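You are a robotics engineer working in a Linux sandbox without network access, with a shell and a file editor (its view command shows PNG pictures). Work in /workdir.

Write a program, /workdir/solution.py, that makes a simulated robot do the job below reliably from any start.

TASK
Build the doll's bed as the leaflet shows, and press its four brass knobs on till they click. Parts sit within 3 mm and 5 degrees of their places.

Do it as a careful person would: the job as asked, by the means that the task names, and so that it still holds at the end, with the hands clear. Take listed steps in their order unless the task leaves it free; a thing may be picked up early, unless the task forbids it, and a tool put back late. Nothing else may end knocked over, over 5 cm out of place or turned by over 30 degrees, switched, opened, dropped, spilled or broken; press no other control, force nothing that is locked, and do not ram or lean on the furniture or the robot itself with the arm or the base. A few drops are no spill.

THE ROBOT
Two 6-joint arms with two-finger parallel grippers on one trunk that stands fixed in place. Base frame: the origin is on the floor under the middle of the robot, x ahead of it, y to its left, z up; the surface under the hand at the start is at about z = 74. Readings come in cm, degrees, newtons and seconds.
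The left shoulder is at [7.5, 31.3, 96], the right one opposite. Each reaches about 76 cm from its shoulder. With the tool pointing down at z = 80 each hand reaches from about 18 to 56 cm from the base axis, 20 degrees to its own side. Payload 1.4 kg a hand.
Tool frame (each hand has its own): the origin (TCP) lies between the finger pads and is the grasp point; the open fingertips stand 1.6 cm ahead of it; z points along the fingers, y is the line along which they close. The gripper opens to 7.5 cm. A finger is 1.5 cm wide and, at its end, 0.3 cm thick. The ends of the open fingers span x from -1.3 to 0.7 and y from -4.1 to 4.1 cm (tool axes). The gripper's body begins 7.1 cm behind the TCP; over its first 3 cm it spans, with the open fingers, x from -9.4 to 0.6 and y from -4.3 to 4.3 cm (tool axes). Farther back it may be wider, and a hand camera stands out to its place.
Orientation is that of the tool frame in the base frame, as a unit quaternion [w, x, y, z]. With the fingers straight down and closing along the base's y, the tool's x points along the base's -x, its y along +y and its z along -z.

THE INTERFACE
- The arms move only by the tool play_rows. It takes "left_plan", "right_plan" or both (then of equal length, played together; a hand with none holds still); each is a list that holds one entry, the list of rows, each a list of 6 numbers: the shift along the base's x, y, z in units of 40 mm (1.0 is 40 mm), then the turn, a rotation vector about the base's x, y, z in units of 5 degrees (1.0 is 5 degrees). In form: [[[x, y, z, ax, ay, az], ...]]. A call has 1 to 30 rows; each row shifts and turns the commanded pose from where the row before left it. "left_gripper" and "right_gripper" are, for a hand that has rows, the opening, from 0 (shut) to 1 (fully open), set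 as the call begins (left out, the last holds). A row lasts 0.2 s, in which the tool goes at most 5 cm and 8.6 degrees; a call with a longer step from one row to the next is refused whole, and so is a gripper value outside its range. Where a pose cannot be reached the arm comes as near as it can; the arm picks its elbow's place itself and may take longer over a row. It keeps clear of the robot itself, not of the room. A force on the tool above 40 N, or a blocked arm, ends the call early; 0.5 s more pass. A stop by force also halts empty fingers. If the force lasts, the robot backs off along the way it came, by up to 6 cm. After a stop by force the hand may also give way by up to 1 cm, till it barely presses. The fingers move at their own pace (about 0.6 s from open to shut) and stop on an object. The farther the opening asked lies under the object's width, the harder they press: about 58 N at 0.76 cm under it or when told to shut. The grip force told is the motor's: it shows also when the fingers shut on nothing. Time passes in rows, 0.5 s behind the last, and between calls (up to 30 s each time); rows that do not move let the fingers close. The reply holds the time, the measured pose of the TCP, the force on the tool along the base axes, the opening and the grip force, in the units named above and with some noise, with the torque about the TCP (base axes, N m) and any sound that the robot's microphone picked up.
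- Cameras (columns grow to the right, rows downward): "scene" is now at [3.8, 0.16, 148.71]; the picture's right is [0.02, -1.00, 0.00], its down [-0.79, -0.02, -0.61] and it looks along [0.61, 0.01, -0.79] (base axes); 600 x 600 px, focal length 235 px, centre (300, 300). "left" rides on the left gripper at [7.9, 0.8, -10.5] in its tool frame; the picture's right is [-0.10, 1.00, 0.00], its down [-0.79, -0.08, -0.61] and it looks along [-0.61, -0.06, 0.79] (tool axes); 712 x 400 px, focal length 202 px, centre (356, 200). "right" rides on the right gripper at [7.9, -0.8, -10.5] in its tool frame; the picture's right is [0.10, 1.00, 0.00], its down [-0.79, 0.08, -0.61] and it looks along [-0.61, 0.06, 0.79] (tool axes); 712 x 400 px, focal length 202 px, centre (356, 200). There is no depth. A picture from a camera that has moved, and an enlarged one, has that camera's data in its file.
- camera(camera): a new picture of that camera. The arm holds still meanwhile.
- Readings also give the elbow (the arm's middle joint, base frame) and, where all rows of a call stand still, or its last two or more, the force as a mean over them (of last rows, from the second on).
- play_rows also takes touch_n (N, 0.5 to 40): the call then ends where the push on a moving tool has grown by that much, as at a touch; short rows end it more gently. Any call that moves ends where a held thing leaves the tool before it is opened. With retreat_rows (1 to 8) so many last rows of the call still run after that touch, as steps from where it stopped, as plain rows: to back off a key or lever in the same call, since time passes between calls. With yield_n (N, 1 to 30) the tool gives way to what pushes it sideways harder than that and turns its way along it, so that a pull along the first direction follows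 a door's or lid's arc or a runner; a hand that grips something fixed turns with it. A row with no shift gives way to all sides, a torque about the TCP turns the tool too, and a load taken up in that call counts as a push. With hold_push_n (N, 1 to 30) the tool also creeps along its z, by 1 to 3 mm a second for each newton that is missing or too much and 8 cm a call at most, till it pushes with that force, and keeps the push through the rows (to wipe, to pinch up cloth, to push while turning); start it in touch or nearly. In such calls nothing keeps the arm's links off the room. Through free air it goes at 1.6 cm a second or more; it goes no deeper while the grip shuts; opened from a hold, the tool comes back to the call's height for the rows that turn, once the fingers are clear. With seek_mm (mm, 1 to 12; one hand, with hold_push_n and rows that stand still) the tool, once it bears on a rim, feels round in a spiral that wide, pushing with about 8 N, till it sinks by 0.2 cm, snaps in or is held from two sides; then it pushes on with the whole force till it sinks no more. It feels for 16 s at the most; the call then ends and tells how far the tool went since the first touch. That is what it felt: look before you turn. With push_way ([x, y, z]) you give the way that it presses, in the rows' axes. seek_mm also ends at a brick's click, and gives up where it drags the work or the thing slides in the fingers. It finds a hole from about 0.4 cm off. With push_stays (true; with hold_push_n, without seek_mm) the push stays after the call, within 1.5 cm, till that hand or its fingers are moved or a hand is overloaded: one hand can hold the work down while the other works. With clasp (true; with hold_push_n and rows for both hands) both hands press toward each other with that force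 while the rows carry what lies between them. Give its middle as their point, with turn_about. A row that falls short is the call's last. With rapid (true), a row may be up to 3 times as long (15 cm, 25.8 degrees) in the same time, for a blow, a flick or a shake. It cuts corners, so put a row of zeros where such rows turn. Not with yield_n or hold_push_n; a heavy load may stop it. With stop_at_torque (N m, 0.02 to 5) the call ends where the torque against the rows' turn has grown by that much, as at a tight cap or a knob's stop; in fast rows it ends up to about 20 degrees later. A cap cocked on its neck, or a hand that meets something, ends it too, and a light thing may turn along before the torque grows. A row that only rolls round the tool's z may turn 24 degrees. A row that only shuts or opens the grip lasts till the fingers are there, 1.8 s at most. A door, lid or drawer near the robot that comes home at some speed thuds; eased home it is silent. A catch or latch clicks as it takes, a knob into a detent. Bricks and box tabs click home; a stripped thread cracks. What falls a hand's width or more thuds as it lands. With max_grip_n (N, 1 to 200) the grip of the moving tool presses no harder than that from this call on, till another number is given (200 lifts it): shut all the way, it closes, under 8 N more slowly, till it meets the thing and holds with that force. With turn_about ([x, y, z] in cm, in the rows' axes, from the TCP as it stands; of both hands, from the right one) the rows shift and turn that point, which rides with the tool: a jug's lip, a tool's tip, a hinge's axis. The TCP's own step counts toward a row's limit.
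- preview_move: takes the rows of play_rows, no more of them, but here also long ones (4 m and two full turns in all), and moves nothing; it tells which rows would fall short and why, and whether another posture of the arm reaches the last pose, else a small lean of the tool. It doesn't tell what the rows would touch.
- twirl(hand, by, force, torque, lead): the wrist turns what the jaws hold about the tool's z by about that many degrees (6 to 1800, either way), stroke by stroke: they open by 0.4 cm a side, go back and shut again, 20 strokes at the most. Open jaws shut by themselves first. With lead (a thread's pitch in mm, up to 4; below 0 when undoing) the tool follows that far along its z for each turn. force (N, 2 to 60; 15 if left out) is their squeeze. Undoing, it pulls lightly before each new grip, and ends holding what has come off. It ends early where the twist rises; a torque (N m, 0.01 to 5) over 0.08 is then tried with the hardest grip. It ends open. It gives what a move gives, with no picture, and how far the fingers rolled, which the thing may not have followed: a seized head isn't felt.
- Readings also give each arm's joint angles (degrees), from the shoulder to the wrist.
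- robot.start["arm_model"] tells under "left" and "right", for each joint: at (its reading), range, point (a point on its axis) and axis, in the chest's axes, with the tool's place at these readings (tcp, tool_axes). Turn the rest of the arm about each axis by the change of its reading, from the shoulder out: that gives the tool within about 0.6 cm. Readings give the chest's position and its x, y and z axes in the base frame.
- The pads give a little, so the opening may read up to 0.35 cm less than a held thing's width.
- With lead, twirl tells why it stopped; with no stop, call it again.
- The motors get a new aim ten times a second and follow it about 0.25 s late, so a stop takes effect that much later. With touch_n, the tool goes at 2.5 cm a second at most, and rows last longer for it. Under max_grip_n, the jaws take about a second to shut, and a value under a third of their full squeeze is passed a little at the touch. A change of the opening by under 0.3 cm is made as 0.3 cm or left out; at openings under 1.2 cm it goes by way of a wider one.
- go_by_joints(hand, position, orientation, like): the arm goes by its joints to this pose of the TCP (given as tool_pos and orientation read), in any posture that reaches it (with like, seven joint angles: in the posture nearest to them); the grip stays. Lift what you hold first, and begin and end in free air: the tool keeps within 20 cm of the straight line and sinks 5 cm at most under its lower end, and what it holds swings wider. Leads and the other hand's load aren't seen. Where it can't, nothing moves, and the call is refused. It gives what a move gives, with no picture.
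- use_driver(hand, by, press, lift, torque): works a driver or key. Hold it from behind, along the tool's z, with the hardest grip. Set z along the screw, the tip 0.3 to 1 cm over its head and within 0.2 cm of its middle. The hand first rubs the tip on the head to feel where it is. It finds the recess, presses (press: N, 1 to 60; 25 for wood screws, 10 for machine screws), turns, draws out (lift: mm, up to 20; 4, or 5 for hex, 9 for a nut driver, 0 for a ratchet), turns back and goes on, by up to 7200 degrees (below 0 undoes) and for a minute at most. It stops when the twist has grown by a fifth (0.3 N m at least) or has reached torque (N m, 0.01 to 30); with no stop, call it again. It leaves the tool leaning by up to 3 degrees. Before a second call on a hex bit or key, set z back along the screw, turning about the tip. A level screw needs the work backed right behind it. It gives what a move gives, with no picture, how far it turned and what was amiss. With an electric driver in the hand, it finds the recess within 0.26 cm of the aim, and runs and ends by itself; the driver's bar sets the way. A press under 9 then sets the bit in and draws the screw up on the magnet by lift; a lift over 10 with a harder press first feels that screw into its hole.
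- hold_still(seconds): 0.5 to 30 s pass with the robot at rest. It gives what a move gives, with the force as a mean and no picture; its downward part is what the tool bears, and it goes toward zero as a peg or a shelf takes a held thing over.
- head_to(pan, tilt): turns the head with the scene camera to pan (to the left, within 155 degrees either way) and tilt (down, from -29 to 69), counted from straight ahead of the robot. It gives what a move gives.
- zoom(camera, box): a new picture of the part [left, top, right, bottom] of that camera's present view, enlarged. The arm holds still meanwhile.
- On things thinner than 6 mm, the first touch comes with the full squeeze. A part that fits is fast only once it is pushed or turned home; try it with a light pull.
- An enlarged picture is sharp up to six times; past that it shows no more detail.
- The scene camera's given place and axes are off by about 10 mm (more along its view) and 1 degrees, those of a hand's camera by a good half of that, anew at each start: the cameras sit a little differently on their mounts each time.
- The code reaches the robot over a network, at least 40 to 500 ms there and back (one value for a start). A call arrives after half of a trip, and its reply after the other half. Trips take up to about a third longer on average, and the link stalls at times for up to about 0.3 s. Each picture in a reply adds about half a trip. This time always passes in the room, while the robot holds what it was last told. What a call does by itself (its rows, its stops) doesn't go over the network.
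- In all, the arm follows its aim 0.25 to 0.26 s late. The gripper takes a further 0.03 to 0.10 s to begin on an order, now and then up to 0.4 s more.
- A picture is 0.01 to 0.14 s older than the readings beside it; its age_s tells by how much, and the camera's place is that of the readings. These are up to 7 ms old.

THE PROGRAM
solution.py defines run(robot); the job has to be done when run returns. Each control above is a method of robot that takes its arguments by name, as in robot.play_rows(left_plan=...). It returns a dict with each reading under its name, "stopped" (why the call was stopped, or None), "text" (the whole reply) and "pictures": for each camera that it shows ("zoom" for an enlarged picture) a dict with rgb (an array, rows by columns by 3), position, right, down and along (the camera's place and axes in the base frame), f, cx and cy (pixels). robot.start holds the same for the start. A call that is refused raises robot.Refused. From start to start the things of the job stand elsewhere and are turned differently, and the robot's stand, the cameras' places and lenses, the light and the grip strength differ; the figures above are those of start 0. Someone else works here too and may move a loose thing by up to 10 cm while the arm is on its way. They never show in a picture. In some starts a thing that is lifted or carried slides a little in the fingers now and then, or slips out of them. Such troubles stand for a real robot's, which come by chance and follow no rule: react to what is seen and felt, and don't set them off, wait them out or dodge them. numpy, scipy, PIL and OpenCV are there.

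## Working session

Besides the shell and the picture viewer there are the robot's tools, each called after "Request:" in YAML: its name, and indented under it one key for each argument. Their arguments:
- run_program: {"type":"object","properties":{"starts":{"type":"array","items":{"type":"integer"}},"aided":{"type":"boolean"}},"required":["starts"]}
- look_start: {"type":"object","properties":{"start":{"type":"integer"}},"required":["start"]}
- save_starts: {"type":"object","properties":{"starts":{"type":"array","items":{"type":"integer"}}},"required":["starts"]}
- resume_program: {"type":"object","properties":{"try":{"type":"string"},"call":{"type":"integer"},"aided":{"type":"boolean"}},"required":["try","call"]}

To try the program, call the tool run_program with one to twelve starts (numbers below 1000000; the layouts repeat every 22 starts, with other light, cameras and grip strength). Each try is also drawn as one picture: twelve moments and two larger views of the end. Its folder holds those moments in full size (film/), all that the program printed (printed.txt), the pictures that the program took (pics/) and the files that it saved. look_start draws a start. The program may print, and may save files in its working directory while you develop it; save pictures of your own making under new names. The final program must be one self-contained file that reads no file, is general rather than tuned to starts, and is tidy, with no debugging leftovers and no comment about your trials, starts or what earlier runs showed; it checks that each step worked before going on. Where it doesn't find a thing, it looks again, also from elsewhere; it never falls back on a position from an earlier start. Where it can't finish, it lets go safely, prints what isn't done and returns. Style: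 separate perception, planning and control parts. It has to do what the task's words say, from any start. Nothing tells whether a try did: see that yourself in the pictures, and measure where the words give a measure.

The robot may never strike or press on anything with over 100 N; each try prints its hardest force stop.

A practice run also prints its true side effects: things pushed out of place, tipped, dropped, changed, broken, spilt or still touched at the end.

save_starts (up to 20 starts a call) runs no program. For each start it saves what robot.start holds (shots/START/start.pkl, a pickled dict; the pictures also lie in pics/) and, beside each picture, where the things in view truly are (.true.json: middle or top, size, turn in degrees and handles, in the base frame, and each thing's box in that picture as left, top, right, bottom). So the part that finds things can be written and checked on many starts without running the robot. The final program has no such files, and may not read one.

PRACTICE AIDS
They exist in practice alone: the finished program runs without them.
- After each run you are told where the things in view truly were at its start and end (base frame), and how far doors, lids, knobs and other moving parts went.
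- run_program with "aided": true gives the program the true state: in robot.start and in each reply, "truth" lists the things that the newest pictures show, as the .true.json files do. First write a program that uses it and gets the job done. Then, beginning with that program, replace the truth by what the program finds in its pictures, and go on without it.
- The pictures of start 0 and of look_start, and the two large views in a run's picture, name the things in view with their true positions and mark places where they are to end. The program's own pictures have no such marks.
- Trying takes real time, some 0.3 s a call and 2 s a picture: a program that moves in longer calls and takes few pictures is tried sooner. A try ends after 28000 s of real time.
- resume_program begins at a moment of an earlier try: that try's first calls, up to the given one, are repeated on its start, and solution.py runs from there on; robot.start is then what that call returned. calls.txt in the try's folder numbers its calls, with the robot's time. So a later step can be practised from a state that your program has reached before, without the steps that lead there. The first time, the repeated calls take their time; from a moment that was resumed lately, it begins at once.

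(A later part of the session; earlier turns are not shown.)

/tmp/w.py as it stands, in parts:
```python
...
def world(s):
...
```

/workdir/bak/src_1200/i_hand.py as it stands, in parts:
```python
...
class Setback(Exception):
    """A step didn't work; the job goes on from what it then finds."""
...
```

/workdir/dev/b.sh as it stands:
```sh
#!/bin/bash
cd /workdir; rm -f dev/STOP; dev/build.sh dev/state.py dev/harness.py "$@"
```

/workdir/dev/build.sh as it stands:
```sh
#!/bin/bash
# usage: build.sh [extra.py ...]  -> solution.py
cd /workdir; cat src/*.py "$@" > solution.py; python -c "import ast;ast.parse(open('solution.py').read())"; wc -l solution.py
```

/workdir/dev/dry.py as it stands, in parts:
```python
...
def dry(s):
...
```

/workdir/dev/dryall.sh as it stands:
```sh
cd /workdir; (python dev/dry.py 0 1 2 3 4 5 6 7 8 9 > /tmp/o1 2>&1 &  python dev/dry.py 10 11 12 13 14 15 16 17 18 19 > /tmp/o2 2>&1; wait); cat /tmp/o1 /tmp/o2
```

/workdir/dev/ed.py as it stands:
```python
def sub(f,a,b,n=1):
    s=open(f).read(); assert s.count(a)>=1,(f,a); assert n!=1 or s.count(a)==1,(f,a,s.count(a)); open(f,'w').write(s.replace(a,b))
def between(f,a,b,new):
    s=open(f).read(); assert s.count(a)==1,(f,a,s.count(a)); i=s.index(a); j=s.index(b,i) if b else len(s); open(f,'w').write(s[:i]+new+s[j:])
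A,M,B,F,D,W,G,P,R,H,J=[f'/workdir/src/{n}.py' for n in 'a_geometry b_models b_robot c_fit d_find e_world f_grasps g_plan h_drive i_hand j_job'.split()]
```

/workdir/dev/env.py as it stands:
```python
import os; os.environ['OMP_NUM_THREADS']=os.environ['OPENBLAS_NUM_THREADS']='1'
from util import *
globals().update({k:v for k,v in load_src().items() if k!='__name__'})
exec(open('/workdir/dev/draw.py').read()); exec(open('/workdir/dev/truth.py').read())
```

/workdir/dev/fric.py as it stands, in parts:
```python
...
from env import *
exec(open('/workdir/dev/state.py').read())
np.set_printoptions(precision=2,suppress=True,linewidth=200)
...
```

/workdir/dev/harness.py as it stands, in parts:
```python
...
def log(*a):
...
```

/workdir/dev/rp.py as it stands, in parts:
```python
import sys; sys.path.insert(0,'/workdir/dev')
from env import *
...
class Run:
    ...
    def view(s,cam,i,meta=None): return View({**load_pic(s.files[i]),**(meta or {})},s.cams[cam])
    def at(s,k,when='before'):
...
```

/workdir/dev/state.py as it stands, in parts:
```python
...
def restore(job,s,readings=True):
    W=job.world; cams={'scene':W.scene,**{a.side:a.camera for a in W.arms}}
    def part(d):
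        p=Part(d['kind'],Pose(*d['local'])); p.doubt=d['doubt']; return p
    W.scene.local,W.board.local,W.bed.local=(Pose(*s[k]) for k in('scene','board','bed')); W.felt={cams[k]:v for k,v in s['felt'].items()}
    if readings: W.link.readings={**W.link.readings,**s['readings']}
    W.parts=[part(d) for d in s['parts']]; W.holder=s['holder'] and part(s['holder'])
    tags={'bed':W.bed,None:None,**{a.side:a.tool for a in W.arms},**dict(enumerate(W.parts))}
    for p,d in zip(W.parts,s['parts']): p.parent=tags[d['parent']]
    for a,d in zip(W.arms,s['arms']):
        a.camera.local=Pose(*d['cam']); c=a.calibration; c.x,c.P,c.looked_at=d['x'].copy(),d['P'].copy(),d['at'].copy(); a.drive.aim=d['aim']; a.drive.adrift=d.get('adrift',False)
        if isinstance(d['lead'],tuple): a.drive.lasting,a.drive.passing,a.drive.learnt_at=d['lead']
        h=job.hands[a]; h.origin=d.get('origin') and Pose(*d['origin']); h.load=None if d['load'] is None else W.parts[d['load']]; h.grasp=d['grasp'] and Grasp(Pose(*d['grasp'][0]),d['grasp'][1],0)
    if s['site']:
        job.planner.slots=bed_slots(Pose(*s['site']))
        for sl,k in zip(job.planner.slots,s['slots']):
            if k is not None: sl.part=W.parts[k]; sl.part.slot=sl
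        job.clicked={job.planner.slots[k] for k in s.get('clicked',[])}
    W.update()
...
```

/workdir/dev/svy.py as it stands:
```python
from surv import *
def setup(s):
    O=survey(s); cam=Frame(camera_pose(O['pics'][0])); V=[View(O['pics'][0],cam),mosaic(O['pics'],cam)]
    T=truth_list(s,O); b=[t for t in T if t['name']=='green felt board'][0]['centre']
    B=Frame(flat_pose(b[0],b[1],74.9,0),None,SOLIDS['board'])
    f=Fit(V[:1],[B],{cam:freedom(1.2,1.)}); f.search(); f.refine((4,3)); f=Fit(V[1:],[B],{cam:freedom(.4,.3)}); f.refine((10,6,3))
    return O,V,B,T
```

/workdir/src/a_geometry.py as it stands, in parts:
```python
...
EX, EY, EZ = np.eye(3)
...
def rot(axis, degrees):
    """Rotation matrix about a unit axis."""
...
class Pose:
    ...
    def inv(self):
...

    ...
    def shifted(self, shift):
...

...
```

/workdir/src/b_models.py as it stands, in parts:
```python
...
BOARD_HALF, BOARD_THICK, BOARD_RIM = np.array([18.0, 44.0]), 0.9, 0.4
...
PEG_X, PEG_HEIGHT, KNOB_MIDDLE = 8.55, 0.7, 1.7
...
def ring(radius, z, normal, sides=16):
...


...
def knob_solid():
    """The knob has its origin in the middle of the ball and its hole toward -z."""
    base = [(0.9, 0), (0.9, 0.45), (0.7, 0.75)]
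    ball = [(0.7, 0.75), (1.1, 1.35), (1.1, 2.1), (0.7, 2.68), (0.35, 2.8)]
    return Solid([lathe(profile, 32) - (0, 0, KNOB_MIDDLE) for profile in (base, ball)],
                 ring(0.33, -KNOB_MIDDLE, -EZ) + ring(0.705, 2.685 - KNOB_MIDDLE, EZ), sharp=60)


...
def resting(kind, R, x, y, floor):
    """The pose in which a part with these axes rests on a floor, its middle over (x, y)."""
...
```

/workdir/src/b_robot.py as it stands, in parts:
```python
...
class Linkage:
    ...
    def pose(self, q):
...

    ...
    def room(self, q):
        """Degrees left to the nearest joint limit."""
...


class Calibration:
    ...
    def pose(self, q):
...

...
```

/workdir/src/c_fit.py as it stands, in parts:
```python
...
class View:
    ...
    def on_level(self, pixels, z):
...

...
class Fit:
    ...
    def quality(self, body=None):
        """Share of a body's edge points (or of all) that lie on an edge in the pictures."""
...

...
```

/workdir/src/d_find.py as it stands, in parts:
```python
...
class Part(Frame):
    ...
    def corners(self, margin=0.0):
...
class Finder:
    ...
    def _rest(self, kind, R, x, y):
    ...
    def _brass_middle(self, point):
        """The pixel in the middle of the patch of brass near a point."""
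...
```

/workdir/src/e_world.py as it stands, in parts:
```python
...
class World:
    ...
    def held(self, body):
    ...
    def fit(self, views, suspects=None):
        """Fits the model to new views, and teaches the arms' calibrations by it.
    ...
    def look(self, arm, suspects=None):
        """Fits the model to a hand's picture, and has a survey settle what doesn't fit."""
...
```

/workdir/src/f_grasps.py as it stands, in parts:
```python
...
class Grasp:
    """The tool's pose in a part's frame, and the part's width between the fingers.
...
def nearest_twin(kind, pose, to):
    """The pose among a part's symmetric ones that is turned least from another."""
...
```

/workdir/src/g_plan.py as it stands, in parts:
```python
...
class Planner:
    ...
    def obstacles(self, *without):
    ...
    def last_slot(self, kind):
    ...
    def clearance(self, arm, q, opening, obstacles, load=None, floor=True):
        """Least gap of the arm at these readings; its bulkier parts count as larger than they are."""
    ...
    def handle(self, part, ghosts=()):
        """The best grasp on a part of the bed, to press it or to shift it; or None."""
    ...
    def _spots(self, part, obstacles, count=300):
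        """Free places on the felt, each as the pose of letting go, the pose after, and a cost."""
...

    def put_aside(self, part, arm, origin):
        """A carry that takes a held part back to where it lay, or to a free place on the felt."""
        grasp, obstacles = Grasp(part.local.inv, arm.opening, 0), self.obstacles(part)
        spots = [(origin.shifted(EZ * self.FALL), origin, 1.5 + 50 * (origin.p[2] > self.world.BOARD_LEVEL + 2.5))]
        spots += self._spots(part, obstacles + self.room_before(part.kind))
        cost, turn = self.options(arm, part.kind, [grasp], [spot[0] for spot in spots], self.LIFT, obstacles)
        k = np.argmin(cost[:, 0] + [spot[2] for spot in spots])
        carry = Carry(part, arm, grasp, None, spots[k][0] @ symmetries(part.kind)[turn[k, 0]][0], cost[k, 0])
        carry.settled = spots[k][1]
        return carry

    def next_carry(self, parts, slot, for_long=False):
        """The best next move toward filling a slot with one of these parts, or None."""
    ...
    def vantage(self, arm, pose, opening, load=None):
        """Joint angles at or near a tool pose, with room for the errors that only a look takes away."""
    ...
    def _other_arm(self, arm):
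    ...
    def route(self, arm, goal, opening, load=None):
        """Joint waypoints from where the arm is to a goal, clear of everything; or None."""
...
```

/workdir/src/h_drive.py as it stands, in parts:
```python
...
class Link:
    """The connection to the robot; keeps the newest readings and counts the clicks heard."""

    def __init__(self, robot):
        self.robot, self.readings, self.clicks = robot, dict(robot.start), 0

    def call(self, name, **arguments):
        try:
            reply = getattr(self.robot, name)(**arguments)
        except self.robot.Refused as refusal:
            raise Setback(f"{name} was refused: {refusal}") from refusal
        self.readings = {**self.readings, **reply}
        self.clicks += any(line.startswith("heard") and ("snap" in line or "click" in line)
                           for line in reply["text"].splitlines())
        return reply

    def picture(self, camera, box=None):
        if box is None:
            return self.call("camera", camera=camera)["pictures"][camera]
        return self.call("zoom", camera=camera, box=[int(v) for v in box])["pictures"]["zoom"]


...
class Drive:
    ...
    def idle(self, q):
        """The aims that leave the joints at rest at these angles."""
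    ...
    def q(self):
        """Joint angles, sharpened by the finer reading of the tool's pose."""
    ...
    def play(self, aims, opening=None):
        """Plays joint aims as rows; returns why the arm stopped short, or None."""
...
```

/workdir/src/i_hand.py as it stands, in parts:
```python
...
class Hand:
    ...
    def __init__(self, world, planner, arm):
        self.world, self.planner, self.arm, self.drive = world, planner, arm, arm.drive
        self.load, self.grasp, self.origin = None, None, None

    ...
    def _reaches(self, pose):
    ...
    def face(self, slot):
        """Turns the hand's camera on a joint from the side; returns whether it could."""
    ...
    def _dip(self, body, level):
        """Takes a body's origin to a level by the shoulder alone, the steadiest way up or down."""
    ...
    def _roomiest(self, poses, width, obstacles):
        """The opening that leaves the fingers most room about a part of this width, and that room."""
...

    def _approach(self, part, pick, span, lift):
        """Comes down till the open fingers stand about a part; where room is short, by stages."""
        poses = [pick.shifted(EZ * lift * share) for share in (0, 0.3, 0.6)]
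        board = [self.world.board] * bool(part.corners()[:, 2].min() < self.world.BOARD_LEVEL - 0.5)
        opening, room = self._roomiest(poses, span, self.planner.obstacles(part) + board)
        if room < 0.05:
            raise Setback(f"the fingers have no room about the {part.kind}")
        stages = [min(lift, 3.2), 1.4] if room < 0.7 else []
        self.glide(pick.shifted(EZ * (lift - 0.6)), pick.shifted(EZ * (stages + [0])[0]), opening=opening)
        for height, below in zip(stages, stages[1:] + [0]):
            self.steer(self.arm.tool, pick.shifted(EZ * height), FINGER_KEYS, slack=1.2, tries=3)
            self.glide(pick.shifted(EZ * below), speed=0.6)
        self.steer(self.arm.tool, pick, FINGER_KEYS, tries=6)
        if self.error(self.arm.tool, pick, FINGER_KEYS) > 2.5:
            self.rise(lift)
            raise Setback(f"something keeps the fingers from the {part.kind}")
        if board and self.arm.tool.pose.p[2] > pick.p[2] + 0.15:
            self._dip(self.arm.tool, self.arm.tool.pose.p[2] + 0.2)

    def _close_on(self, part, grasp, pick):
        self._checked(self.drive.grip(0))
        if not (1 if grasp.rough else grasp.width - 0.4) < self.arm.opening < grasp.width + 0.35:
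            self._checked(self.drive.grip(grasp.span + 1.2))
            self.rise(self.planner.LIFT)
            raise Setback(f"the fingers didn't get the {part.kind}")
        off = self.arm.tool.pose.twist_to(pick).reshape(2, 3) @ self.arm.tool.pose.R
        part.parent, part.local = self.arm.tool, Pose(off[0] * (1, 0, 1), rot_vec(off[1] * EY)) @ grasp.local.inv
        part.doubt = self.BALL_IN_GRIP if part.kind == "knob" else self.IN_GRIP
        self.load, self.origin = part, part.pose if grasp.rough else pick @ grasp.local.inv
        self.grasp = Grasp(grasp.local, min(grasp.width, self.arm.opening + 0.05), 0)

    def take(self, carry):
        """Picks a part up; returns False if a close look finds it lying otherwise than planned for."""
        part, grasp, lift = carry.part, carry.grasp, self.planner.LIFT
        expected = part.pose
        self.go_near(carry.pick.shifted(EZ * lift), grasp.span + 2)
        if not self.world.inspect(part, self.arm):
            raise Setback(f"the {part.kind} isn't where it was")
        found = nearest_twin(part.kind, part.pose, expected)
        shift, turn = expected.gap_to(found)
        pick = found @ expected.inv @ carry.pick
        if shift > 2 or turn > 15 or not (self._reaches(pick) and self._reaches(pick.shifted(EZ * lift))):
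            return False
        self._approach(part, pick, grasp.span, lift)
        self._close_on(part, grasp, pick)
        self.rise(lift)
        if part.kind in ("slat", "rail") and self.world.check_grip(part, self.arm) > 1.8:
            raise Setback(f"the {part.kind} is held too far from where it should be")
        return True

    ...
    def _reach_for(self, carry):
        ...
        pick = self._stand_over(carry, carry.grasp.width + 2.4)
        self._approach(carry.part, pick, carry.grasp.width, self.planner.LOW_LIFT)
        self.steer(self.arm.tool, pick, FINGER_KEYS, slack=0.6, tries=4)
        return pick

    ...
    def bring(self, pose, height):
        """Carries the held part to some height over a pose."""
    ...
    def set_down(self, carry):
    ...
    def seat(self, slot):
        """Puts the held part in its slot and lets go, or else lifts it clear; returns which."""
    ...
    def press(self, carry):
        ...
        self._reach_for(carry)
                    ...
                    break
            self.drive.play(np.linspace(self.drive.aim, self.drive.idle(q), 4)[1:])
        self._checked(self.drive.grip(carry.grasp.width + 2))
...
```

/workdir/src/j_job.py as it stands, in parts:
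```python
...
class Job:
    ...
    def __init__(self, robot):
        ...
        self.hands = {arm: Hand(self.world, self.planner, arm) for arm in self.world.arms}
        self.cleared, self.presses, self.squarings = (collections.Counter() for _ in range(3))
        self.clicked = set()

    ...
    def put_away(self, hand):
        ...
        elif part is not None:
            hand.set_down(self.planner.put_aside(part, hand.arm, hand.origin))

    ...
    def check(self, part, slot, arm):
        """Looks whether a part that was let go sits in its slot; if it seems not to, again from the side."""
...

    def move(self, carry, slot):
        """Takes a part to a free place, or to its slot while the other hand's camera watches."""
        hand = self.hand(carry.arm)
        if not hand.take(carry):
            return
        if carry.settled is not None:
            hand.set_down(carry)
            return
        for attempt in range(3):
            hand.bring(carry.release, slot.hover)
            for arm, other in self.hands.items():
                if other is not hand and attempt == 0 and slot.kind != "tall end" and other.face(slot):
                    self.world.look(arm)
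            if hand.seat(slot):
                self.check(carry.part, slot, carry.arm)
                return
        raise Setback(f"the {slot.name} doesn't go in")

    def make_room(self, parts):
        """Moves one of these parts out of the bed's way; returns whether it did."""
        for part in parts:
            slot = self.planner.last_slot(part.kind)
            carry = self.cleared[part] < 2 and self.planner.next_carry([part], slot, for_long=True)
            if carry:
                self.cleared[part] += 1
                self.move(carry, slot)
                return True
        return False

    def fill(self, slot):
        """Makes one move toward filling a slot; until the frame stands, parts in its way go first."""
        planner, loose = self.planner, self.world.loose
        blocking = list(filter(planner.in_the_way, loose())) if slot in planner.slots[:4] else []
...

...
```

View /tmp/l.png

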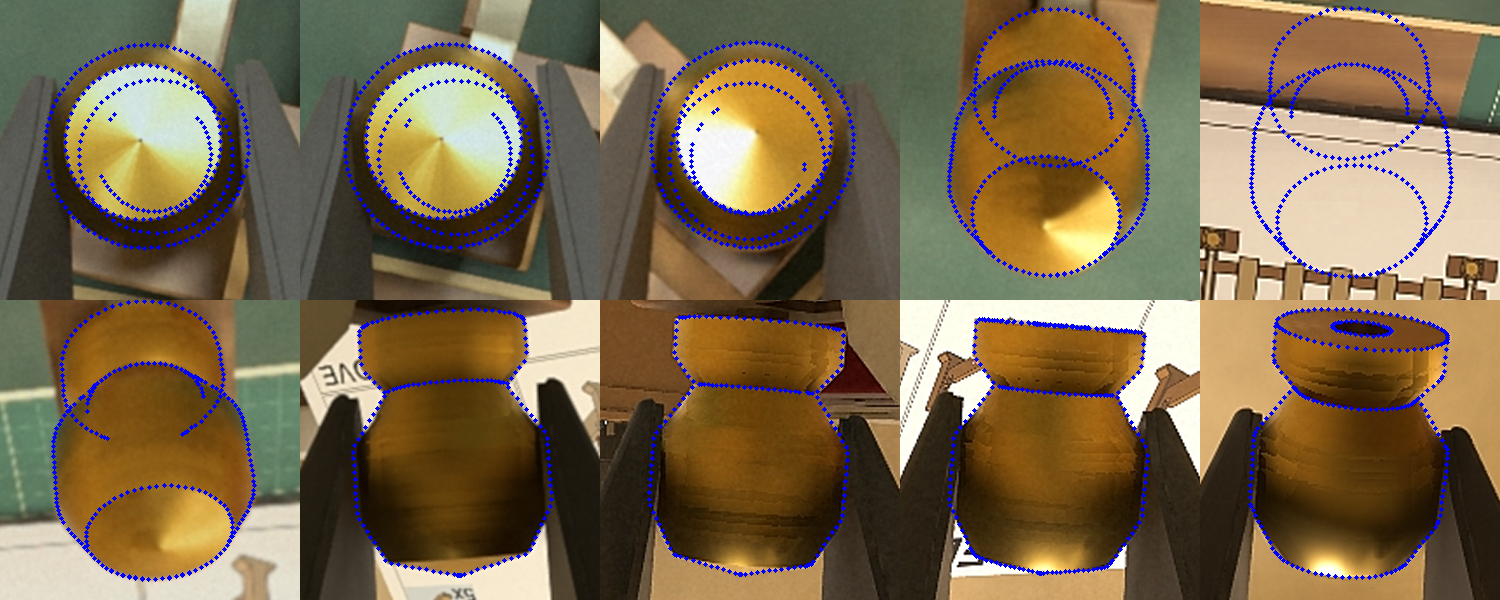

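```bash
cd /workdir; cat > /tmp/e3.py <<'EOF'
import sys; sys.path.insert(0,'/workdir/dev')
from ed import *
sub(M,'''    base = [(0.9, 0), (0.9, 0.45), (0.7, 0.75)]
    ball = [(0.7, 0.75), (1.1, 1.35), (1.1, 2.1), (0.7, 2.68), (0.35, 2.8)]
''','''    base = [(0.95, 0), (0.95, 0.4), (0.7, 0.7)]
    ball = [(0.7, 0.7), (1.1, 1.3), (1.1, 2.1), (0.8, 2.6), (0.02, 2.8)]
''')
sub(M,'ring(0.705, 2.685 - KNOB_MIDDLE, EZ)','ring(0.803, 2.603 - KNOB_MIDDLE, EZ, 32)')
sub(H,'self.drive.play(np.linspace(self.drive.aim, self.drive.idle(q), 4)[1:])','self.drive.play(np.linspace(self.drive.aim, self.drive.idle(self.drive.q), 4)[1:])')
sub(R,'''        self.clicks += any(line.startswith("heard") and ("snap" in line or "click" in line)
                           for line in reply["text"].splitlines())
''','''        heard = " ".join(line for line in reply["text"].splitlines() if line.startswith("heard"))
        self.clicks += ("snap" in heard or "click" in heard) - ("pop" in heard)
''')
sub(R,'keeps the newest readings and counts the clicks heard.','keeps the newest readings and counts the knobs heard to snap on.')
EOF
python /tmp/e3.py; dev/b.sh; grep -h "heard" runs/0[12]*/log.txt | sed 's/.*heard/heard/' | cut -c1-60 | sort | uniq -c; python - <<'EOF'
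import sys; sys.path.insert(0,'/workdir/dev')
from rp import *
r=Run('019_start5'); W=r.W; P=r.job.planner
for n in (2061,2062):
    restore(r.job,[x for x in r.R if x['t']=='step' and x['n']==n][0]['state'])
    h=[h for h in r.job.hands.values() if h.load][0]; a=h.arm
    print(a.q.round(0),'start gap',[(getattr(b,'kind','fx'),round(float(P.clearance(a,a.q,a.opening,[b],h.load,False)),2)) for b in P.obstacles(h.load)+P._other_arm(a) if P.clearance(a,a.q,a.opening,[b],h.load,False)<3])
    S=P.slots[14]; rel=nearest_twin('knob',S.pose,h.load.pose)
    c=P.put_aside(h.load,a,h.origin); print('aside',c.cost,c.release.p,c.release.tilt)
    tool=c.release.shifted(EZ*5)@h.load.local.inv; q=P.vantage(a,tool,a.opening,h.load); print(q.round(0),a.linkage.room(q),P.clearance(a,q,a.opening,P.obstacles(h.load),h.load)); print(P.route(a,q,a.opening,h.load))
m=[x for x in r.R if x['t']=='move' and 1950<x['n']<1960]
for x in m: print(x['n'],x['side'],x['q'].round(0))
EOF
```

```text
3122 solution.py
      1 heard: pop
     40 heard: snap
      1 heard: snap | stopped in row 2 (left hand): the arm was bloc
      1 heard: snap | stopped in row 2 (right hand): the arm was blo
      6 heard: thud
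      1 heard: thud | stops so far: 1
[ 65.  19. 112.  47.  44. -79.] start gap [('short end', 2.57), ('short panel', 2.63), ('fx', 2.47)]
aside inf [ 43.66 -30.37  75.3 ] 93.80134317564196
[ -30.   74.  141. -128.  -57.   98.] -40.24686511322696 -0.9738855503347956
[array([ 65.29,  -5.41, 111.91,  46.94,  44.1 , -78.79]), array([ -29.55,   38.26,  140.69, -128.25,  -57.16,   97.78]), array([ -29.55,   74.26,  140.69, -128.25,  -57.16,   97.78])]
[ 65.  19. 112.  47.  44. -79.] start gap [('short end', 2.56), ('short panel', 2.62), ('fx', 2.47)]
aside inf [ 43.66 -30.37  75.3 ] 93.80134317564196
[ -30.   74.  141. -128.  -57.   98.] -40.24686511322696 -0.9738855503347956
[array([ 65.29,  -5.43, 111.97,  46.91,  44.1 , -78.79]), array([ -29.55,   38.26,  140.69, -128.25,  -57.16,   97.78]), array([ -29.55,   74.26,  140.69, -128.25,  -57.16,   97.78])]
1951 right [  2.  28. 152. -50.  11.   9.]
1953 right [  2.  13. 151. -34.  11.   9.]
1955 right [ 66.  24. 108.  55.  45. -79.]
1956 left [ -3.  -1. 112.  61.  57.  84.]
```

```bash
cd /workdir; python - <<'EOF'
import sys,re; sys.path.insert(0,'/workdir/dev')
from rp import *
for name in ('019_start5','019_start10','019_start25','019_start19'):
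    r=Run(name); W=r.W; T={}
    for l in open(r.d+'/log.txt'):
        if 'study off' in l: T[int(l.split()[0])]=re.findall(r'T\[([^\]]*)\] y(\S+) t(\S+)',l)
    o=[]; last=-99
    for k,f in r.fits.items():
        if f['n'] in T and any(p['kind']=='knob' and p['parent'] in('left','right') for p in f['after']['parts']) and T[f['n']] and f['n']>last+12:
            last=f['n']; restore(r.job,f['after']); old=[p for p in W.parts if W.held(p)][0].pose.tilt
            V,a,S=r.at(k,'before'); p=[p for p in W.parts if W.held(p)][0]; fit=W.fit(V,S)
            o.append(f"{old:.0f}>{p.pose.tilt:.0f}/T{T[f['n']][0][2]} q{fit.quality(p):.2f}")
    print(name,'  '.join(o))
EOF
awk '$1>=1027 && $1<=1211' runs/019_start12/log.txt | grep "inspect\|room\|grip" | cut -c1-170;  grep "inspect" runs/019_start12/log.txt | grep -i "panel\|knob" | head -8 | cut -c1-170
```

```text
019_start5 8>7/T7 q0.84  3>2/T3 q0.79  4>5/T4 q0.91  1>1/T1 q0.85  2>1/T1 q0.88  2>2/T2 q0.90  10>5/T5 q0.95  3>7/T9 q0.94  6>7/T8 q0.94  7>7/T8 q0.93  2>7/T9 q0.95  6>7/T7 q0.96  5>5/T7 q0.93
019_start10 4>4/T4 q0.86  4>2/T2 q0.85  1>1/T2 q0.92  1>1/T2 q0.92  8>4/T4 q0.93  6>3/T4 q0.93  4>5/T6 q0.93  8>2/T2 q0.96  4>3/T3 q0.91
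019_start25 2>2/T7 q0.87  1>3/T4 q0.89  2>3/T3 q0.88  2>1/T1 q0.91  0>1/T1 q0.91  1>1/T2 q0.91  3>0/T1 q0.90
019_start19 8>7/T8 q0.76  10>5/T4 q0.84  10>11/T9 q0.85  8>8/T6 q0.87  4>7/T5 q0.86  2>1/T1 q0.90  2>1/T1 q0.87  1>1/T2 q0.81  3>4/T1 q0.81  5>3/T4 q0.93  3>2/T2 q0.92
1032 1672.9   inspect True knob (40.77,-34.46,76.00 y109.3 t86.3) moved 0.03,14 T[40.0, -34.8, 76.0] y-71.0 t90 d[-0.49 -0.24  0.02]
1032 1672.9   room 3.10 -1.38
1032 1672.9   SETBACK the fingers have no room about the knob
1040 1687.8   inspect True knob (40.77,-34.48,76.00 y109.5 t89.7) moved 0.13,4 T[40.0, -34.8, 76.0] y-71.0 t90 d[-0.49 -0.22  0.  ]
1040 1687.8   room 5.00 0.41
1045 1698.7    grip 0.00 -> 2.04
1071 1735.0   room 4.89 1.07
1072 1740.0    grip 4.89 -> 4.84
1084 1758.1   room 5.00 1.40
1088 1768.8    grip 0.00 -> 2.07
1093 1775.9    grip 4.20 -> 4.17
1178 1961.2   inspect True knob (36.96,-1.85,75.48 y125.8 t90.0) moved 0.42,17 T[36.3, -2.5, 76.0] y-55.0 t90 d[-0.42 -0.47  0.52]
1182 1966.4   inspect True knob (37.12,-1.96,75.54 y125.1 t90.6) moved 0.20,1 T[36.3, -2.5, 76.0] y-55.0 t90 d[-0.58 -0.37  0.46]
1182 1966.4   room 5.00 0.44
1187 1978.5    grip 0.00 -> 2.02
  33   89.9   inspect True knob (57.95,-2.17,76.00 y-115.4 t89.2) moved 0.31,3 T[57.6, -2.5, 76.0] y-26.0 t90 d[-0.62 -0.2   0.  ]
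  49  127.2   inspect True knob (57.41,-15.26,76.00 y-105.0 t96.2) moved 0.67,15 T[57.0, -15.6, 76.0] y-103.0 t90 d[-0.7  -0.26 -0.03]
  52  134.5   inspect True knob (57.21,-15.42,76.00 y-102.8 t87.3) moved 0.25,9 T[57.0, -15.6, 76.0] y-103.0 t90 d[-0.5  -0.11  0.01]
 754 1231.9   inspect False tall panel (53.98,-40.61,75.50 y-1.5 t0.0) moved 0.00,0 T[53.5, -41.0, 81.0] y-90.0 t0 d[-0.48 -0.39 -0.05]
 761 1245.9   inspect True tall panel (54.13,-40.99,75.50 y-0.5 t0.0) moved 0.12,0 T[53.5, -41.0, 81.0] y-90.0 t0 d[-0.63 -0.01 -0.05]
 882 1419.8   inspect True short panel (53.96,-35.94,75.50 y-0.3 t0.0) moved 0.12,0 T[53.5, -35.9, 78.5] y-90.0 t0 d[-0.46  0.04 -0.04]
 941 1510.4   inspect True knob (39.23,-44.77,76.00 y-102.0 t90.4) moved 1.29,62 T[39.0, -44.9, 76.0] y78.0 t90 d[-0.53 -0.07 -0.  ]
 944 1518.9   inspect True knob (39.22,-44.80,76.00 y-101.0 t87.9) moved 0.03,3 T[39.0, -44.9, 76.0] y78.0 t90 d[-0.52 -0.04  0.01]
```

```bash
cd /workdir; sed -n '/^class Finder/,$p' src/d_find.py; grep -n "knob" runs/019_start12/log.txt | grep "found" | head -2 | cut -c1-900 | grep -o "knob([^)]*)"
```

```text
class Finder:
    """Finds parts in one view: by colour and contrast first, then by fitting their edges."""

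    NEUTRAL = 0.4
    SURE = 0.66

    def __init__(self, view, board, known, felt):
        self.view, self.board, self.known = view, board, list(known)
        self.colour = view.blurred(1.5)
        self.hidden = view.cover(self.known)
        red, green, blue = np.moveaxis(self.colour - felt.astype(np.float32), 2, 0)
        warm, yellow = red - green, green - blue
        self.materials = {"wood": ramp(warm, 0.16, 0.28) * ramp(warm, 0.85, 0.7),
                          "paint": ramp(green, 0.1, 0.35) * ramp(warm, 0.36, 0.27),
                          "heart": cv2.dilate(ramp(warm, 0.6, 0.8), np.ones((7, 7))),
                          "brass": ramp(yellow - 0.6 * warm, 0.08, 0.28) * ramp(warm, 0.1, 0.2)}

    def _at(self, image, points):
        pixels, depth = self.view.project(points)
        u, v = (np.clip(pixels[..., a] + 0.5, 0, self.view.size[a] - 1).astype(int) for a in (0, 1))
        inside = (depth > 1) & (u > 0) & (v > 0) & (u < self.view.size[0] - 1) & (v < self.view.size[1] - 1)
        return image[v, u], inside & (self.hidden[v, u] == 0)

    def _rest(self, kind, R, x, y):
        in_holder = family(kind) == "panel" and R[2, 2] > 0.7
        return resting(kind, R, x, y, floor_at(self.board, x, y) + HOLDER_FLOOR * in_holder)

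    @staticmethod
    def _probes(kind):
        """Points in a part, each with its material, and the line and girth that it has there."""
        if kind == "knob":
            return [(np.zeros(3), "brass", axis, np.full(3, 0.75))
                    for axis in (EX, EY, unit(EX + EY), unit(EX - EY))]
        if family(kind) == "panel":
            shoulder, _, tip = PANELS[kind]
            return [(EZ * (tip + 1.7), "heart", None, None)] + [
                (np.array([x, 0, z]), "paint", None, None)
                for x in (-6.5, 6.5, -3, 3) for z in (shoulder - 0.6, shoulder - 2)]
        probes = []
        for low, high in SOLIDS[kind].bulk:
            half, axis = (high - low) / 2, np.eye(3)[np.argmax(high - low)]
            for share in (0, -0.85, 0.85, -0.45, 0.45) if half.max() > 3 else ():
                probes.append(((low + high) / 2 + share * half * axis, "paint" if kind == "slat" else "wood",
                               axis, half * (1 - axis)))
        return sorted(probes, key=lambda probe: abs(probe[0][0]))

    def proposals(self, kind, roll, places):
        """Poses of a part that lies in this way over one of the places, the likeliest first."""
        solid, probes = SOLIDS[kind], self._probes(kind)
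        period = 360 if family(kind) in ("end", "panel") and roll else 180
        yaws = np.linspace(0, period, 1 if kind == "knob" else int(solid.high[0] * period / 32), endpoint=False)
        R = spin(2, yaws) @ rot(EX, roll)
        lying = self._rest(kind, rot(EX, roll), *self.board.pose.p[:2])
        height = lying(solid.centre)[2] - self.board.pose.p[2]
        middles = np.c_[places, floor_at(self.board, *places.T) + height]
        if roll == 0 or period == 180:
            like, shown = self._at(self.materials[probes[0][1]], middles + R[0] @ (probes[0][0] - solid.centre))
            middles = middles[(like > 0.3) | ~shown & self.view.shows(middles)]
        spot, turn = np.mgrid[:len(middles), :len(yaws)].reshape(2, -1)
        score = np.zeros(len(spot))
        for k, (point, material, axis, girth) in enumerate(probes):
            inner = middles[spot] + (R @ (point - solid.centre))[turn]
            like, shown = self._at(self.materials[material], inner)
            if axis is not None:
                across = unit(cross((R @ axis)[turn], inner - self.view.camera.pose.p))
                reach = np.abs(np.einsum("na,nab->nb", across, R[turn])) @ girth + 0.7
                colour, stands_out = self._at(self.colour, inner)[0], 0
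                for side in (-1, 1):
                    beside, free = self._at(self.colour, inner + side * across * reach[:, None])
                    contrast = ramp(np.linalg.norm(beside - colour, axis=1), 0.08, 0.4)
                    stands_out = stands_out + np.where(free, contrast, 0.7) / 2
                like = like * stands_out ** 2
            score += np.where(shown, like, self.NEUTRAL)
            keep = score > 0.07 + 0.38 * k
            spot, turn, score = spot[keep], turn[keep], score[keep]
        if kind in ("slat", "rail"):
            for beyond in (-1.2, -2.4, 1.2, 2.4):
                ends = middles[spot] + R[turn, :, 0] * (np.sign(beyond) * solid.high[0] + beyond)
                like, shown = self._at(self.materials[probes[0][1]], ends)
                score -= np.where(shown, like, self.NEUTRAL) * 0.25
        while len(score):
            best = np.argmax(score)
            yield self._rest(kind, R[turn[best]], *middles[spot[best], :2])
            near = np.linalg.norm(middles[spot] - middles[spot[best]], axis=1) < 2.0
            keep = ~(near & (np.abs(wrap(yaws[turn] - yaws[turn[best]], period)) < 15))
            spot, turn, score = spot[keep], turn[keep], score[keep]

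    def overlap(self, pose):
        """How well a knob's outline covers the brass about it."""
        pieces = [self.view.project(pose(piece))[0] for piece in SOLIDS["knob"].pieces]
        reach = 2.1 * self.view.f / self.view.project(pose.p)[1]
        corner, scale = self.view.project(pose.p)[0] - reach, 24 / reach
        warp = np.c_[scale * np.eye(2), -scale * corner]
        brass, hidden = (cv2.warpAffine(image, warp, (48, 48)) for image in (self.materials["brass"], self.hidden))
        brass = ndimage.binary_fill_holes(cv2.morphologyEx(brass, cv2.MORPH_CLOSE, np.ones((5, 5))) > 0.4)
        drawn = np.zeros((48, 48), np.uint8)
        for pixels in pieces:
            cv2.fillConvexPoly(drawn, cv2.convexHull(((pixels - corner) * scale * 16).astype(np.int32)), 1, shift=4)
        drawn, seen = drawn > 0, hidden == 0
        return np.sum(drawn & brass & seen) / (np.sum((drawn | brass) & seen) + 10)

    def weigh(self, kind, pose, search=True):
        """Fits a part from a rough guess; returns its merit and its pose."""
        body, tilting = Frame(pose, None, SOLIDS[kind]), on_edge(kind, pose, self.board)
        fit = Fit([self.view], [body], {body: looseness(kind, pose, tilting)}, self.known, 4 if kind == "knob" else 8)
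        if search:
            fit.search(tries=700, most=120)
        fit.refine((5, 3) if search else (6, 3))
        merit, pose = fit.quality() - 0.004 * fit.x @ fit.x, body.pose
        if kind == "knob":
            return 0.35 * merit + 0.65 * self.overlap(pose), pose
        if tilting and merit > 0.5:
            body.local = bedded(kind, pose, self.board)
            fit = Fit([self.view], [body], {body: looseness(kind, pose)}, self.known, 8).refine((8, 5, 3))
            pose = body.pose if fit.quality() > merit - 0.12 else pose
        return merit, pose

    def identify(self, kind, pose):
        """Tries each way in which the part could lie at about this pose; returns the best."""
        x, y, _ = middle = pose(SOLIDS[kind].centre)
        if kind in ("slat", "rail"):
            guesses = [self._rest(kind, rot(EZ, pose.yaw) @ rot(EX, roll), x, y) for roll in ROLLS[kind]]
            best = max((self.weigh(kind, guess) for guess in guesses), key=first)
            slid = [self.weigh(kind, best[1] @ Pose(EX * along), False) for along in (-1.5, -1, -0.5, 0.5, 1, 1.5)]
            return max([best] + slid, key=first)
        if kind != "knob":
            return self.weigh(kind, pose)
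        middle = self._brass_middle(middle)
        guesses = []
        for roll, step in zip(ROLLS[kind], (20, 360, 120)):
            for yaw in range(0, 360, step):
                guess = self._rest(kind, rot(EZ, yaw) @ rot(EX, roll), x, y)
                spot = self.view.on_level(middle, guess(KNOB_BULK)[2])
                guesses.append(guess.shifted(spot - guess(KNOB_BULK)))
        guesses.sort(key=lambda guess: -self.overlap(guess))
        return max((self.weigh(kind, guess, False) for guess in guesses[:8]), key=first)

    def _brass_middle(self, point):
        """The pixel in the middle of the patch of brass near a point."""
        pixel, depth = self.view.project(point)
        disc = np.mgrid[-10:11, -10:11].reshape(2, -1).T / 10
        disc = disc[np.sum(disc ** 2, 1) <= 1] * 2.0 * self.view.f / depth
        for _ in range(3):
            brass = cv2.remap(self.materials["brass"], (pixel + disc)[None].astype(np.float32), None,
                              cv2.INTER_LINEAR)[0]
            pixel = pixel + brass @ disc / (brass.sum() + 1)
        return pixel

    def collides(self, kind, pose):
        """Whether a part at this pose would share its room with a known one."""
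        balls = SOLIDS[kind].balls
        return any(np.mean(box_gaps(pose(balls[:, :3]), [other]) < 0.3 * balls[:, 3]) > 0.2
                   for other in self.known if isinstance(other, Part))

    def find(self, kind, count, places, rolls=None, patience=6):
        """Up to `count` parts of a kind over the places; they join the known bodies."""
        found = []
        for roll in rolls or ROLLS[family(kind)][:1]:
            misses = 0
            for pose in self.proposals(kind, roll, places):
                if len(found) == count or misses > patience:
                    break
                if self.collides(kind, pose):
                    continue
                merit, pose = self.identify(kind, pose) if kind == "knob" else self.weigh(kind, pose)
                if merit > 0.35 and kind in ("slat", "rail"):
                    merit, pose = max((merit, pose), self.identify(kind, pose), key=first)
                if merit > self.SURE and not self.collides(kind, pose):
                    found.append(Part(kind, pose))
                    self.known.append(found[-1])
                    self.hidden |= self.view.cover(found[-1:])
                else:
                    misses += 1
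        return found


def felt_colour(view, board):
    """The felt's log colour in a view, by which the other colours are judged."""
    spots = board.pose(np.mgrid[-16:17:2, -42:43:2, 0:1].reshape(3, -1).T)
    u, v = view.project(spots[view.shows(spots)])[0].astype(int).T
    colours = view.blurred(1.5)[v, u]
    return np.median(colours[np.argsort(colours[:, 0] - colours[:, 1])[:len(colours) // 2 + 1]], 0)
knob(37.52,-2.10,74.97 y126.0 t88.0)
knob(40.65,-34.48,76.00 y114.5 t78.2)
knob(58.03,-2.35,76.00 y-114.5 t86.7)
knob(57.39,-15.39,76.00 y-104.8 t86.9)
knob(37.41,-3.67,75.03 y115.0 t97.8)
```

```bash
cd /workdir; cat > /tmp/e4.py <<'EOF'
import sys; sys.path.insert(0,'/workdir/dev')
from ed import *
sub(D,'''        middle = self._brass_middle(middle)
        guesses = []
''','''        middle = self._brass_middle(middle)
        guesses, floor = [], self._floor_under_knob(middle)
''')
sub(D,'''                guess = self._rest(kind, rot(EZ, yaw) @ rot(EX, roll), x, y)
                spot =''','''                guess = resting(kind, rot(EZ, yaw) @ rot(EX, roll), x, y, floor)
                spot =''')
sub(D,'''    def collides(self, kind, pose):''','''    def _floor_under_knob(self, pixel):
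        """The level on which a knob that shows at a pixel can lie: the felt, or the table clear of the board."""
        levels = self.board.pose.p[2] - np.array([0, BOARD_THICK])
        spots = self.board.pose.inv([self.view.on_level(pixel, level + 1.1) for level in levels])
        return levels[int(np.sum(np.max(np.abs(spots[:, :2]) - BOARD_HALF, 1)) > 1)]

    def collides(self, kind, pose):''')
between(H,'    def _approach(self, part, pick, span, lift):','        stages = [min','''    def _approach(self, part, pick, span, lift):
        """Comes down till the open fingers stand about a part; returns False if they have no room or reach."""
        poses = [pick.shifted(EZ * lift * share) for share in (0, 0.3, 0.6)]
        if not all(map(self._reaches, poses)):
            return False
        board = [self.world.board] * bool(part.corners()[:, 2].min() < self.world.BOARD_LEVEL - 0.5)
        opening, room = self._roomiest(poses, span, self.planner.obstacles(part) + board)
        if room < 0.05:
            return False
''')
sub(H,'''            self._dip(self.arm.tool, self.arm.tool.pose.p[2] + 0.2)
''','''            self._dip(self.arm.tool, self.arm.tool.pose.p[2] + 0.2)
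        return True
''')
sub(H,'''        if shift > 2 or turn > 15 or not (self._reaches(pick) and self._reaches(pick.shifted(EZ * lift))):
            return False
        self._approach(part, pick, grasp.span, lift)
''','''        if shift > 2 or turn > 15 or not self._approach(part, pick, grasp.span, lift):
            return False
''')
sub(H,'''        self._approach(carry.part, pick, carry.grasp.width, self.planner.LOW_LIFT)
''','''        if not self._approach(carry.part, pick, carry.grasp.width, self.planner.LOW_LIFT):
            raise Setback(f"the fingers can't get about the {carry.part.kind}")
''')
sub(H,'self.load, self.grasp, self.origin = None, None, None','self.load, self.grasp, self.origin, self.taken_at = None, None, None, None')
sub(H,'''        self.grasp = Grasp(grasp.local, min(grasp.width, self.arm.opening + 0.05), 0)
''','''        self.grasp, self.taken_at = Grasp(grasp.local, min(grasp.width, self.arm.opening + 0.05), 0), self.arm.tool.pose
''')
between(P,'    def put_aside(self, part, arm, origin):','        spots += self._spots(part, obstacles + self.room','''    def put_aside(self, part, arm, origin, taken_at):
        """A carry that takes a held part to a free place on the felt, or back to where it lay.

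        Where its grip allows neither, the tool goes back to where it took the part.
        """
        grasp, obstacles = Grasp(part.local.inv, arm.opening, 0), self.obstacles(part)
        aloft = 50 * (origin.p[2] > self.world.BOARD_LEVEL + 2.5)
        spots = [((taken_at @ part.local).shifted(EZ * 2 * self.FALL), origin, 99),
                 (origin.shifted(EZ * self.FALL), origin, 1.5 + aloft)]
''')
sub(J,'put_aside(part, hand.arm, hand.origin)','put_aside(part, hand.arm, hand.origin, hand.taken_at)')
between(J,'    def move(self, carry, slot):','    def fill(self, slot):','''    def move(self, carry, slot):
        """Takes a part to a free place, or to its slot while the other hand's camera watches.

        Returns False if the move has to be planned anew.
        """
        hand = self.hand(carry.arm)
        if not hand.take(carry):
            return False
        if carry.settled is not None:
            hand.set_down(carry)
            return True
        hand.bring(carry.release, slot.hover)
        for arm, other in self.hands.items():
            if other is not hand and slot.kind != "tall end" and other.face(slot):
                self.world.look(arm)
        if not any(hand.seat(slot) for _ in range(3)):
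            raise Setback(f"the {slot.name} doesn't go in")
        self.check(carry.part, slot, carry.arm)
        return True

    def make_room(self, parts):
        """Moves one of these parts out of the bed's way; returns whether it tried to."""
        for part in parts:
            slot = self.planner.last_slot(part.kind)
            carry = self.clearings[part] < 6 and self.planner.next_carry([part], slot, for_long=True)
            if carry:
                self.clearings[part] += 1
                self.clearings[part] += 2 * self.move(carry, slot)
                return True
        return False

''')
sub(J,'self.cleared, self.presses','self.clearings, self.presses')
S='/workdir/dev/state.py'
sub(S,"h=job.hands[a]; h.origin","h=job.hands[a]; h.taken_at=a.tool.pose; h.origin")
EOF
python /tmp/e4.py; dev/b.sh; grep -n "cleared" dev/*.py | head; sed -n '/def _back_out/,/def shunt/p' src/i_hand.py
```

```text
3138 solution.py
dev/dry.py:42:    J=Job.__new__(Job); J.world,J.planner,J.cleared=W,P,collections.Counter(); J.search=lambda k:None
    def _back_out(self, slot):
        """Lifts the held part clear of its joint; if the bed comes along, puts both back."""
        part, low = self.load, self.arm.tool.pose
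        self.rise(max(slot.pose.p[2] + slot.hover - part.pose.p[2], 0.5))
        fit = self.world.study(self.arm, joint_points(part.kind, slot.gate), {part: part.doubt * 2})
        if any(fit.quality(support.part) < self.world.POOR for support in slot.supports):
            self.glide(low)
            self.let_go(part.pose, self.planner.LIFT)
            raise Setback(f"the {part.kind} stuck in its joint")

    def seat(self, slot):
        """Puts the held part in its slot and lets go, or else lifts it clear; returns which."""
        part, inside = self.load, False
        try:
            inside = self._insert(slot)
        finally:
            if self.load is not None and not inside:
                self._back_out(slot)
        if inside:
            height = part.pose.p[2] - slot.pose.p[2]
            if part.family == "panel":
                for level in np.linspace(height, 0.6, int(height / 3) + 2)[1:]:
                    self.glide(self._tool_for(slot.pose, level), speed=0.6)
            self.let_go(nearest_twin(part.kind, slot.pose, part.pose), self.planner.LIFT - 1.5 * (part.kind == "knob"))
        return inside

    # ---- working on the bed -----------------------------------------------------------

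    def shunt(self, carry, slot):
```

```bash
cd /workdir; sed -i 's/J.cleared/J.clearings/' dev/dry.py; sed -n 15,75p dev/dry.py
```

```text
        if k is None: continue
        if k=='board': W.board.local=flat_pose(c[0],c[1],74.9,0); continue
        yaw=t['yaw']+(0 if k in('rail','slat') else 90)
        if k=='knob': R=rot(EZ,t['yaw'])@rot(EX,162 if t['tilt']>120 else 90)
        else: R=rot(EZ,yaw)@rot(EX,90 if t['tilt']>60 else 0)
        p=Part(k,resting(k,R,c[0],c[1],t['foot_top_z'][0] if k!='knob' else c[2]-(1.1 if t['tilt']<120 else 1.4)))
        if k=='tall end': p.local=flat_pose(*p.pose.p,0)
        if k=='holder': W.holder=p
        else: W.parts.append(p)
    return W
def do(P,c,log,tag,slot=None):
    W=P.world; a=c.arm
    for o in W.arms:
        if o is not a: o.drive.q=rest_joints(o)
    W.update()
    q=a.calibration.solve(c.pick.p+EZ*P.LIFT,c.pick.R); r1=P.route(a,P.vantage(a,c.pick.shifted(EZ*P.LIFT),c.grasp.span+2),c.grasp.span+2); a.drive.q=q; W.update()
    c.part.place(Pose(c.part.pose.p+EZ*P.LIFT,c.part.pose.R)); c.part.parent=a.tool; c.part.local=c.grasp.local.inv
    t=c.release@c.grasp.local; q=a.calibration.solve(t.p+EZ*(HOVER[c.part.kind] if c.settled is None else P.LIFT),t.R); r2=P.route(a,P.vantage(a,a.calibration.pose(q),c.grasp.width,c.part),c.grasp.width,c.part); a.drive.q=a.calibration.solve(t.p+EZ*P.LIFT,t.R); W.update()
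    lo=''
    if slot is not None and c.settled is None and slot.kind!='tall end':
        qa=a.drive.q; a.drive.q=q; W.update(); o=[x for x in W.arms if x is not a][0]; ql=P.lookout(o,slot); lo='!L' if ql is None else '' if P.route(o,ql,7.5) else '!LR'; a.drive.q=qa; W.update()
    c.part.place(c.settled or c.release)
    ln=np.degrees(np.arccos(-t.R[2,2])); lp=np.degrees(np.arccos(-c.pick.R[2,2]))
    log.append(f"{tag}{a.side[0].upper()}{c.cost:.0f}"+'~'*c.grasp.rough+(f'<{lp:.0f}/{ln:.0f}>' if VERB else '')+('' if r1 else '!R1')+('' if r2 else '!R2')+lo)
def desc(L): return str([(p.middle[:2].round().astype(int).tolist(),round(p.pose.yaw),round(p.pose.tilt)) for p in L])
def dry(s):
    W=true_world(s); P=Planner(W); t0=time.time(); P.choose_site(); log=[f'{s} n{len(W.parts)} y{P.slots[0].pose.p[1]-13.5:.0f} {time.time()-t0:.0f}s']; n=[0]
    J=Job.__new__(Job); J.world,J.planner,J.clearings=W,P,collections.Counter(); J.search=lambda k:None
    def move(c,sl):
        do(P,c,log,c.part.family[0] if c.settled is None else '_' if sl is cur else 'c'+c.part.family[0],sl); n[0]+=1
        if c.settled is None:
            c.part.local=sl.pose; c.part.slot=sl; sl.part=c.part
            if sl.kind=='knob': pr=P.handle(c.part); log[-1]+=f'/{pr.cost:.0f}' if pr else 'NOPRESS'
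            if sl in P.slots[3:4]+P.slots[8:9]+P.slots[10:11]+P.slots[14:]: h=P.handle(P.slots[10].part or P.slots[1].part); log[-1]+='' if h else '[NOSQ]'
    J.move=move
    for cur in P.slots:
        for k in range(12):
            if cur.part or not W.loose(cur.kind): break
            try: J.fill(cur)
            except Setback: log.append('FAIL '+cur.name+desc(W.loose(cur.kind))); break
        else: log.append('LOOP '+cur.name)
    print(' '.join(log),f'= {n[0]} {time.time()-t0:.0f}s'); return W,P
VERB=0
if __name__=='__main__':
    for s in ([int(a) for a in sys.argv[1:]] or range(20)): dry(s)
```

```bash
cd /workdir; python - <<'EOF'
import sys; sys.path.insert(0,'/workdir/dev')
from ed import *
X='/workdir/dev/dry.py'
sub(X,"""else '[NOSQ]'
""","""else '[NOSQ]'
            if sl.kind=='rail': h=P.handle(c.part); log[-1]+=f'/{h.cost:.0f}' if h else '[NOSHUNT]'
        return True
""")
EOF
bash dev/dryall.sh 2>&1 | cut -c1-230
```

```text
0 n15 y-5 4s ckR5 ckR5 ckR5 eL1 eR2 _L4 rR1/0 rL2/0 sL1 sL3 sL2 sL1 _L5 sL1 pR1 pR0 kR3/1 kR1/0 _R4 kR1/0 _R5 kR1/0 = 22 11s
1 n15 y-6 4s ckR4 ckR5 eL2 eR1 _L5 rR2/1 rL3/0 sL1 _L6 sR3 sL1 sL2 sL9~ pR2 pR1 _R6 kR3/5 kR2/1 kR2/0 kR1/0 = 20 12s
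2 n15 y-7 4s ckR4 ckR3 ckR5 ckR5 eL2 eR2 _L5 rR2/1 rL3/0 sL1 _L5 sR2 sL1 sL2 sL3 pR2 pR0 kR3/5 kR1/1 kR1/0 kR1/0 = 21 12s
3 n15 y0 4s csL4 csL6 ckR4 ckR5 eL2 eR3 _L5 rR2/1 rL2/0 sL1 sL2 sL1 sL1 sL6~ pR2 pR1 _R5 kR3/2 kR1/2 _R4 kR1/0 kR1/0 = 22 12s
4 n15 y-12 4s csR4 ckR6 eL2 eR1 rR2/0 rL3/0 sR1 _L3 sR1 sL1 sL3 sL2 pR1 pR0 _R5 kR3/3 kR1/0 _R5 kR1/0 _R6 kR1/0 = 21 13s
5 n15 y6 3s csL5 ckR5 ckR5 eL1 eL2 rL2/0 rL1/0 sL1 sL1 sL1 sL1 sL2 pL4 pR1 kR3/0 kR1/1 kR2/0 _L5 kL1/0 = 19 11s
6 n15 y2 4s csL6 ckR7 ckR4 eL1 eR2 rL2/1 rL6~/0 sL1 sL1 sL1 sL1 sL1 pR2 pR0 kR3/1 _R4 kR1/1 _R5 kR2/0 _R7 kR1/0 = 21 12s
7 n15 y-6 4s csR4 ckR9 ckL6 eL1 eR1 rR1/0 rL2/0 sL1 sR1 sL1 sL1 sL6~ pR1 pR0 kL2/2 _R4 kR1/0 _R4 kR1/0 _R5 kR1/0 = 21 12s
8 n14 y-18 2s csR3 ckR5 ckR6 ckR6 eR2 eR1 rR1/0 rR1/0 sL1 sR1 sL2 sR3 sL6~ pR1 pR1 kR3/3 kR1/0 kR1!L/0 = 18 10s
9 n15 y0 3s csL5 ckR8~ ckR4 eL2 eR1 _L5 rR2/1 rL2/0 sL1 sL2 sL1 sL1 sL2 pR2 pR1 _R6 kR3/2 _R4 kR1/2 _R4 kR1/0 _R5 kR1/0 = 23 12s
10 n15 y-12 3s ceR4 ckR5 ckR7 eL2 eR1 rR2/0 rL3/0 sL1 _L3 sR1 sL1 _L4 sR2 sL5~ pR1 pR0 kR3/3 kR1/0 _R5 kR1/0 _R6 kR1/0 = 22 14s
11 n15 y0 3s ckL6 ckL5 ckR5 ckR4 eL1 eR3 rL3/1 rL1/0 sL1 sL1 sL1 sL1 sL6~ pR2 pR0 kL3/1 kR1/0 kL1/0 kR1/0 = 19 10s
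12 n15 y-8 4s csL5 ckR9~ ckR6 ckR5 eL2 eR1 _L5 rR1/1 rL4/0 sL1 _L5 sR2 sL1 sL2 sL6 pR2 pR0 kR4/5 _R5 kR1/1 kR1/0 _R3 kR1/0 = 23 13s
13 n15 y-12 3s csR3 ckR5 ckR8 ckL6 eL2 eR1 rR2/0 rL3/0 sL1 sR0 sL1 sL3 sL5~ pR1 pR0 kL3/3 kR2/0 _R4 kR1/0 _R5 kR1/0 = 21 15s
14 n15 y2 3s csL4 ckR5 ckR5 eL2 eR2 _L5 rR2/1 rL2/0 sL1 sL1 sL1 sL1 sL2 pR3 pR1 kR4/2 kR1/2 _R4 kR1/0 _R4 kR0/0 = 21 10s
15 n15 y-15 4s csL6 csL8 ckR7~ ckR5 ckR5 eL2 eR1 rR1/0 rR2/0 sL1 _L3 sR1 sL1 _L4 sR2 sL6~ pR1 pR0 _R6 kL2/3 kR1/0 _R5 kR1/0 kR1/0 = 24 15s
16 n14 y-16 3s ckR4 ckR4 ckR5 eR2 eR1 rR1/0 rR1/0 sL1 sR2 sL1 _L4 sR1 sL6~ pR1 pR1 kR3/3 kR1/0 kR3!L/0 = 18 10s
17 n15 y-2 4s ckR4 ckR3 eL2 eR2 _L5 rR2/1 rL2/0 sL1 sL2 sL1 sL1 sL2 pR2 pR0 kR3/3 kR1/1 kR2/0 _R3 kR1/0 = 19 10s
18 n15 y2 3s csL6 ckR3 ckR5 eL2 eR2 _L5 rR2/1 rL2/0 sL1 sL1 sL1 sL1 sL6~ pR3 pR1 _R11!R2 kL2/2 kR1/2 kR3/0 kR1/0 = 20 13s
19 n15 y0 4s ckR4 ckR4 ckR5 eL2 eR2 _L5 rR2/1 _L5 rL1/0 sL1 sL2 sL1 sL2 sL4 pR2 pR1 kR3/2 _R4 kR1/2 kR2/0 _R5 kR1/0 = 22 11s
```

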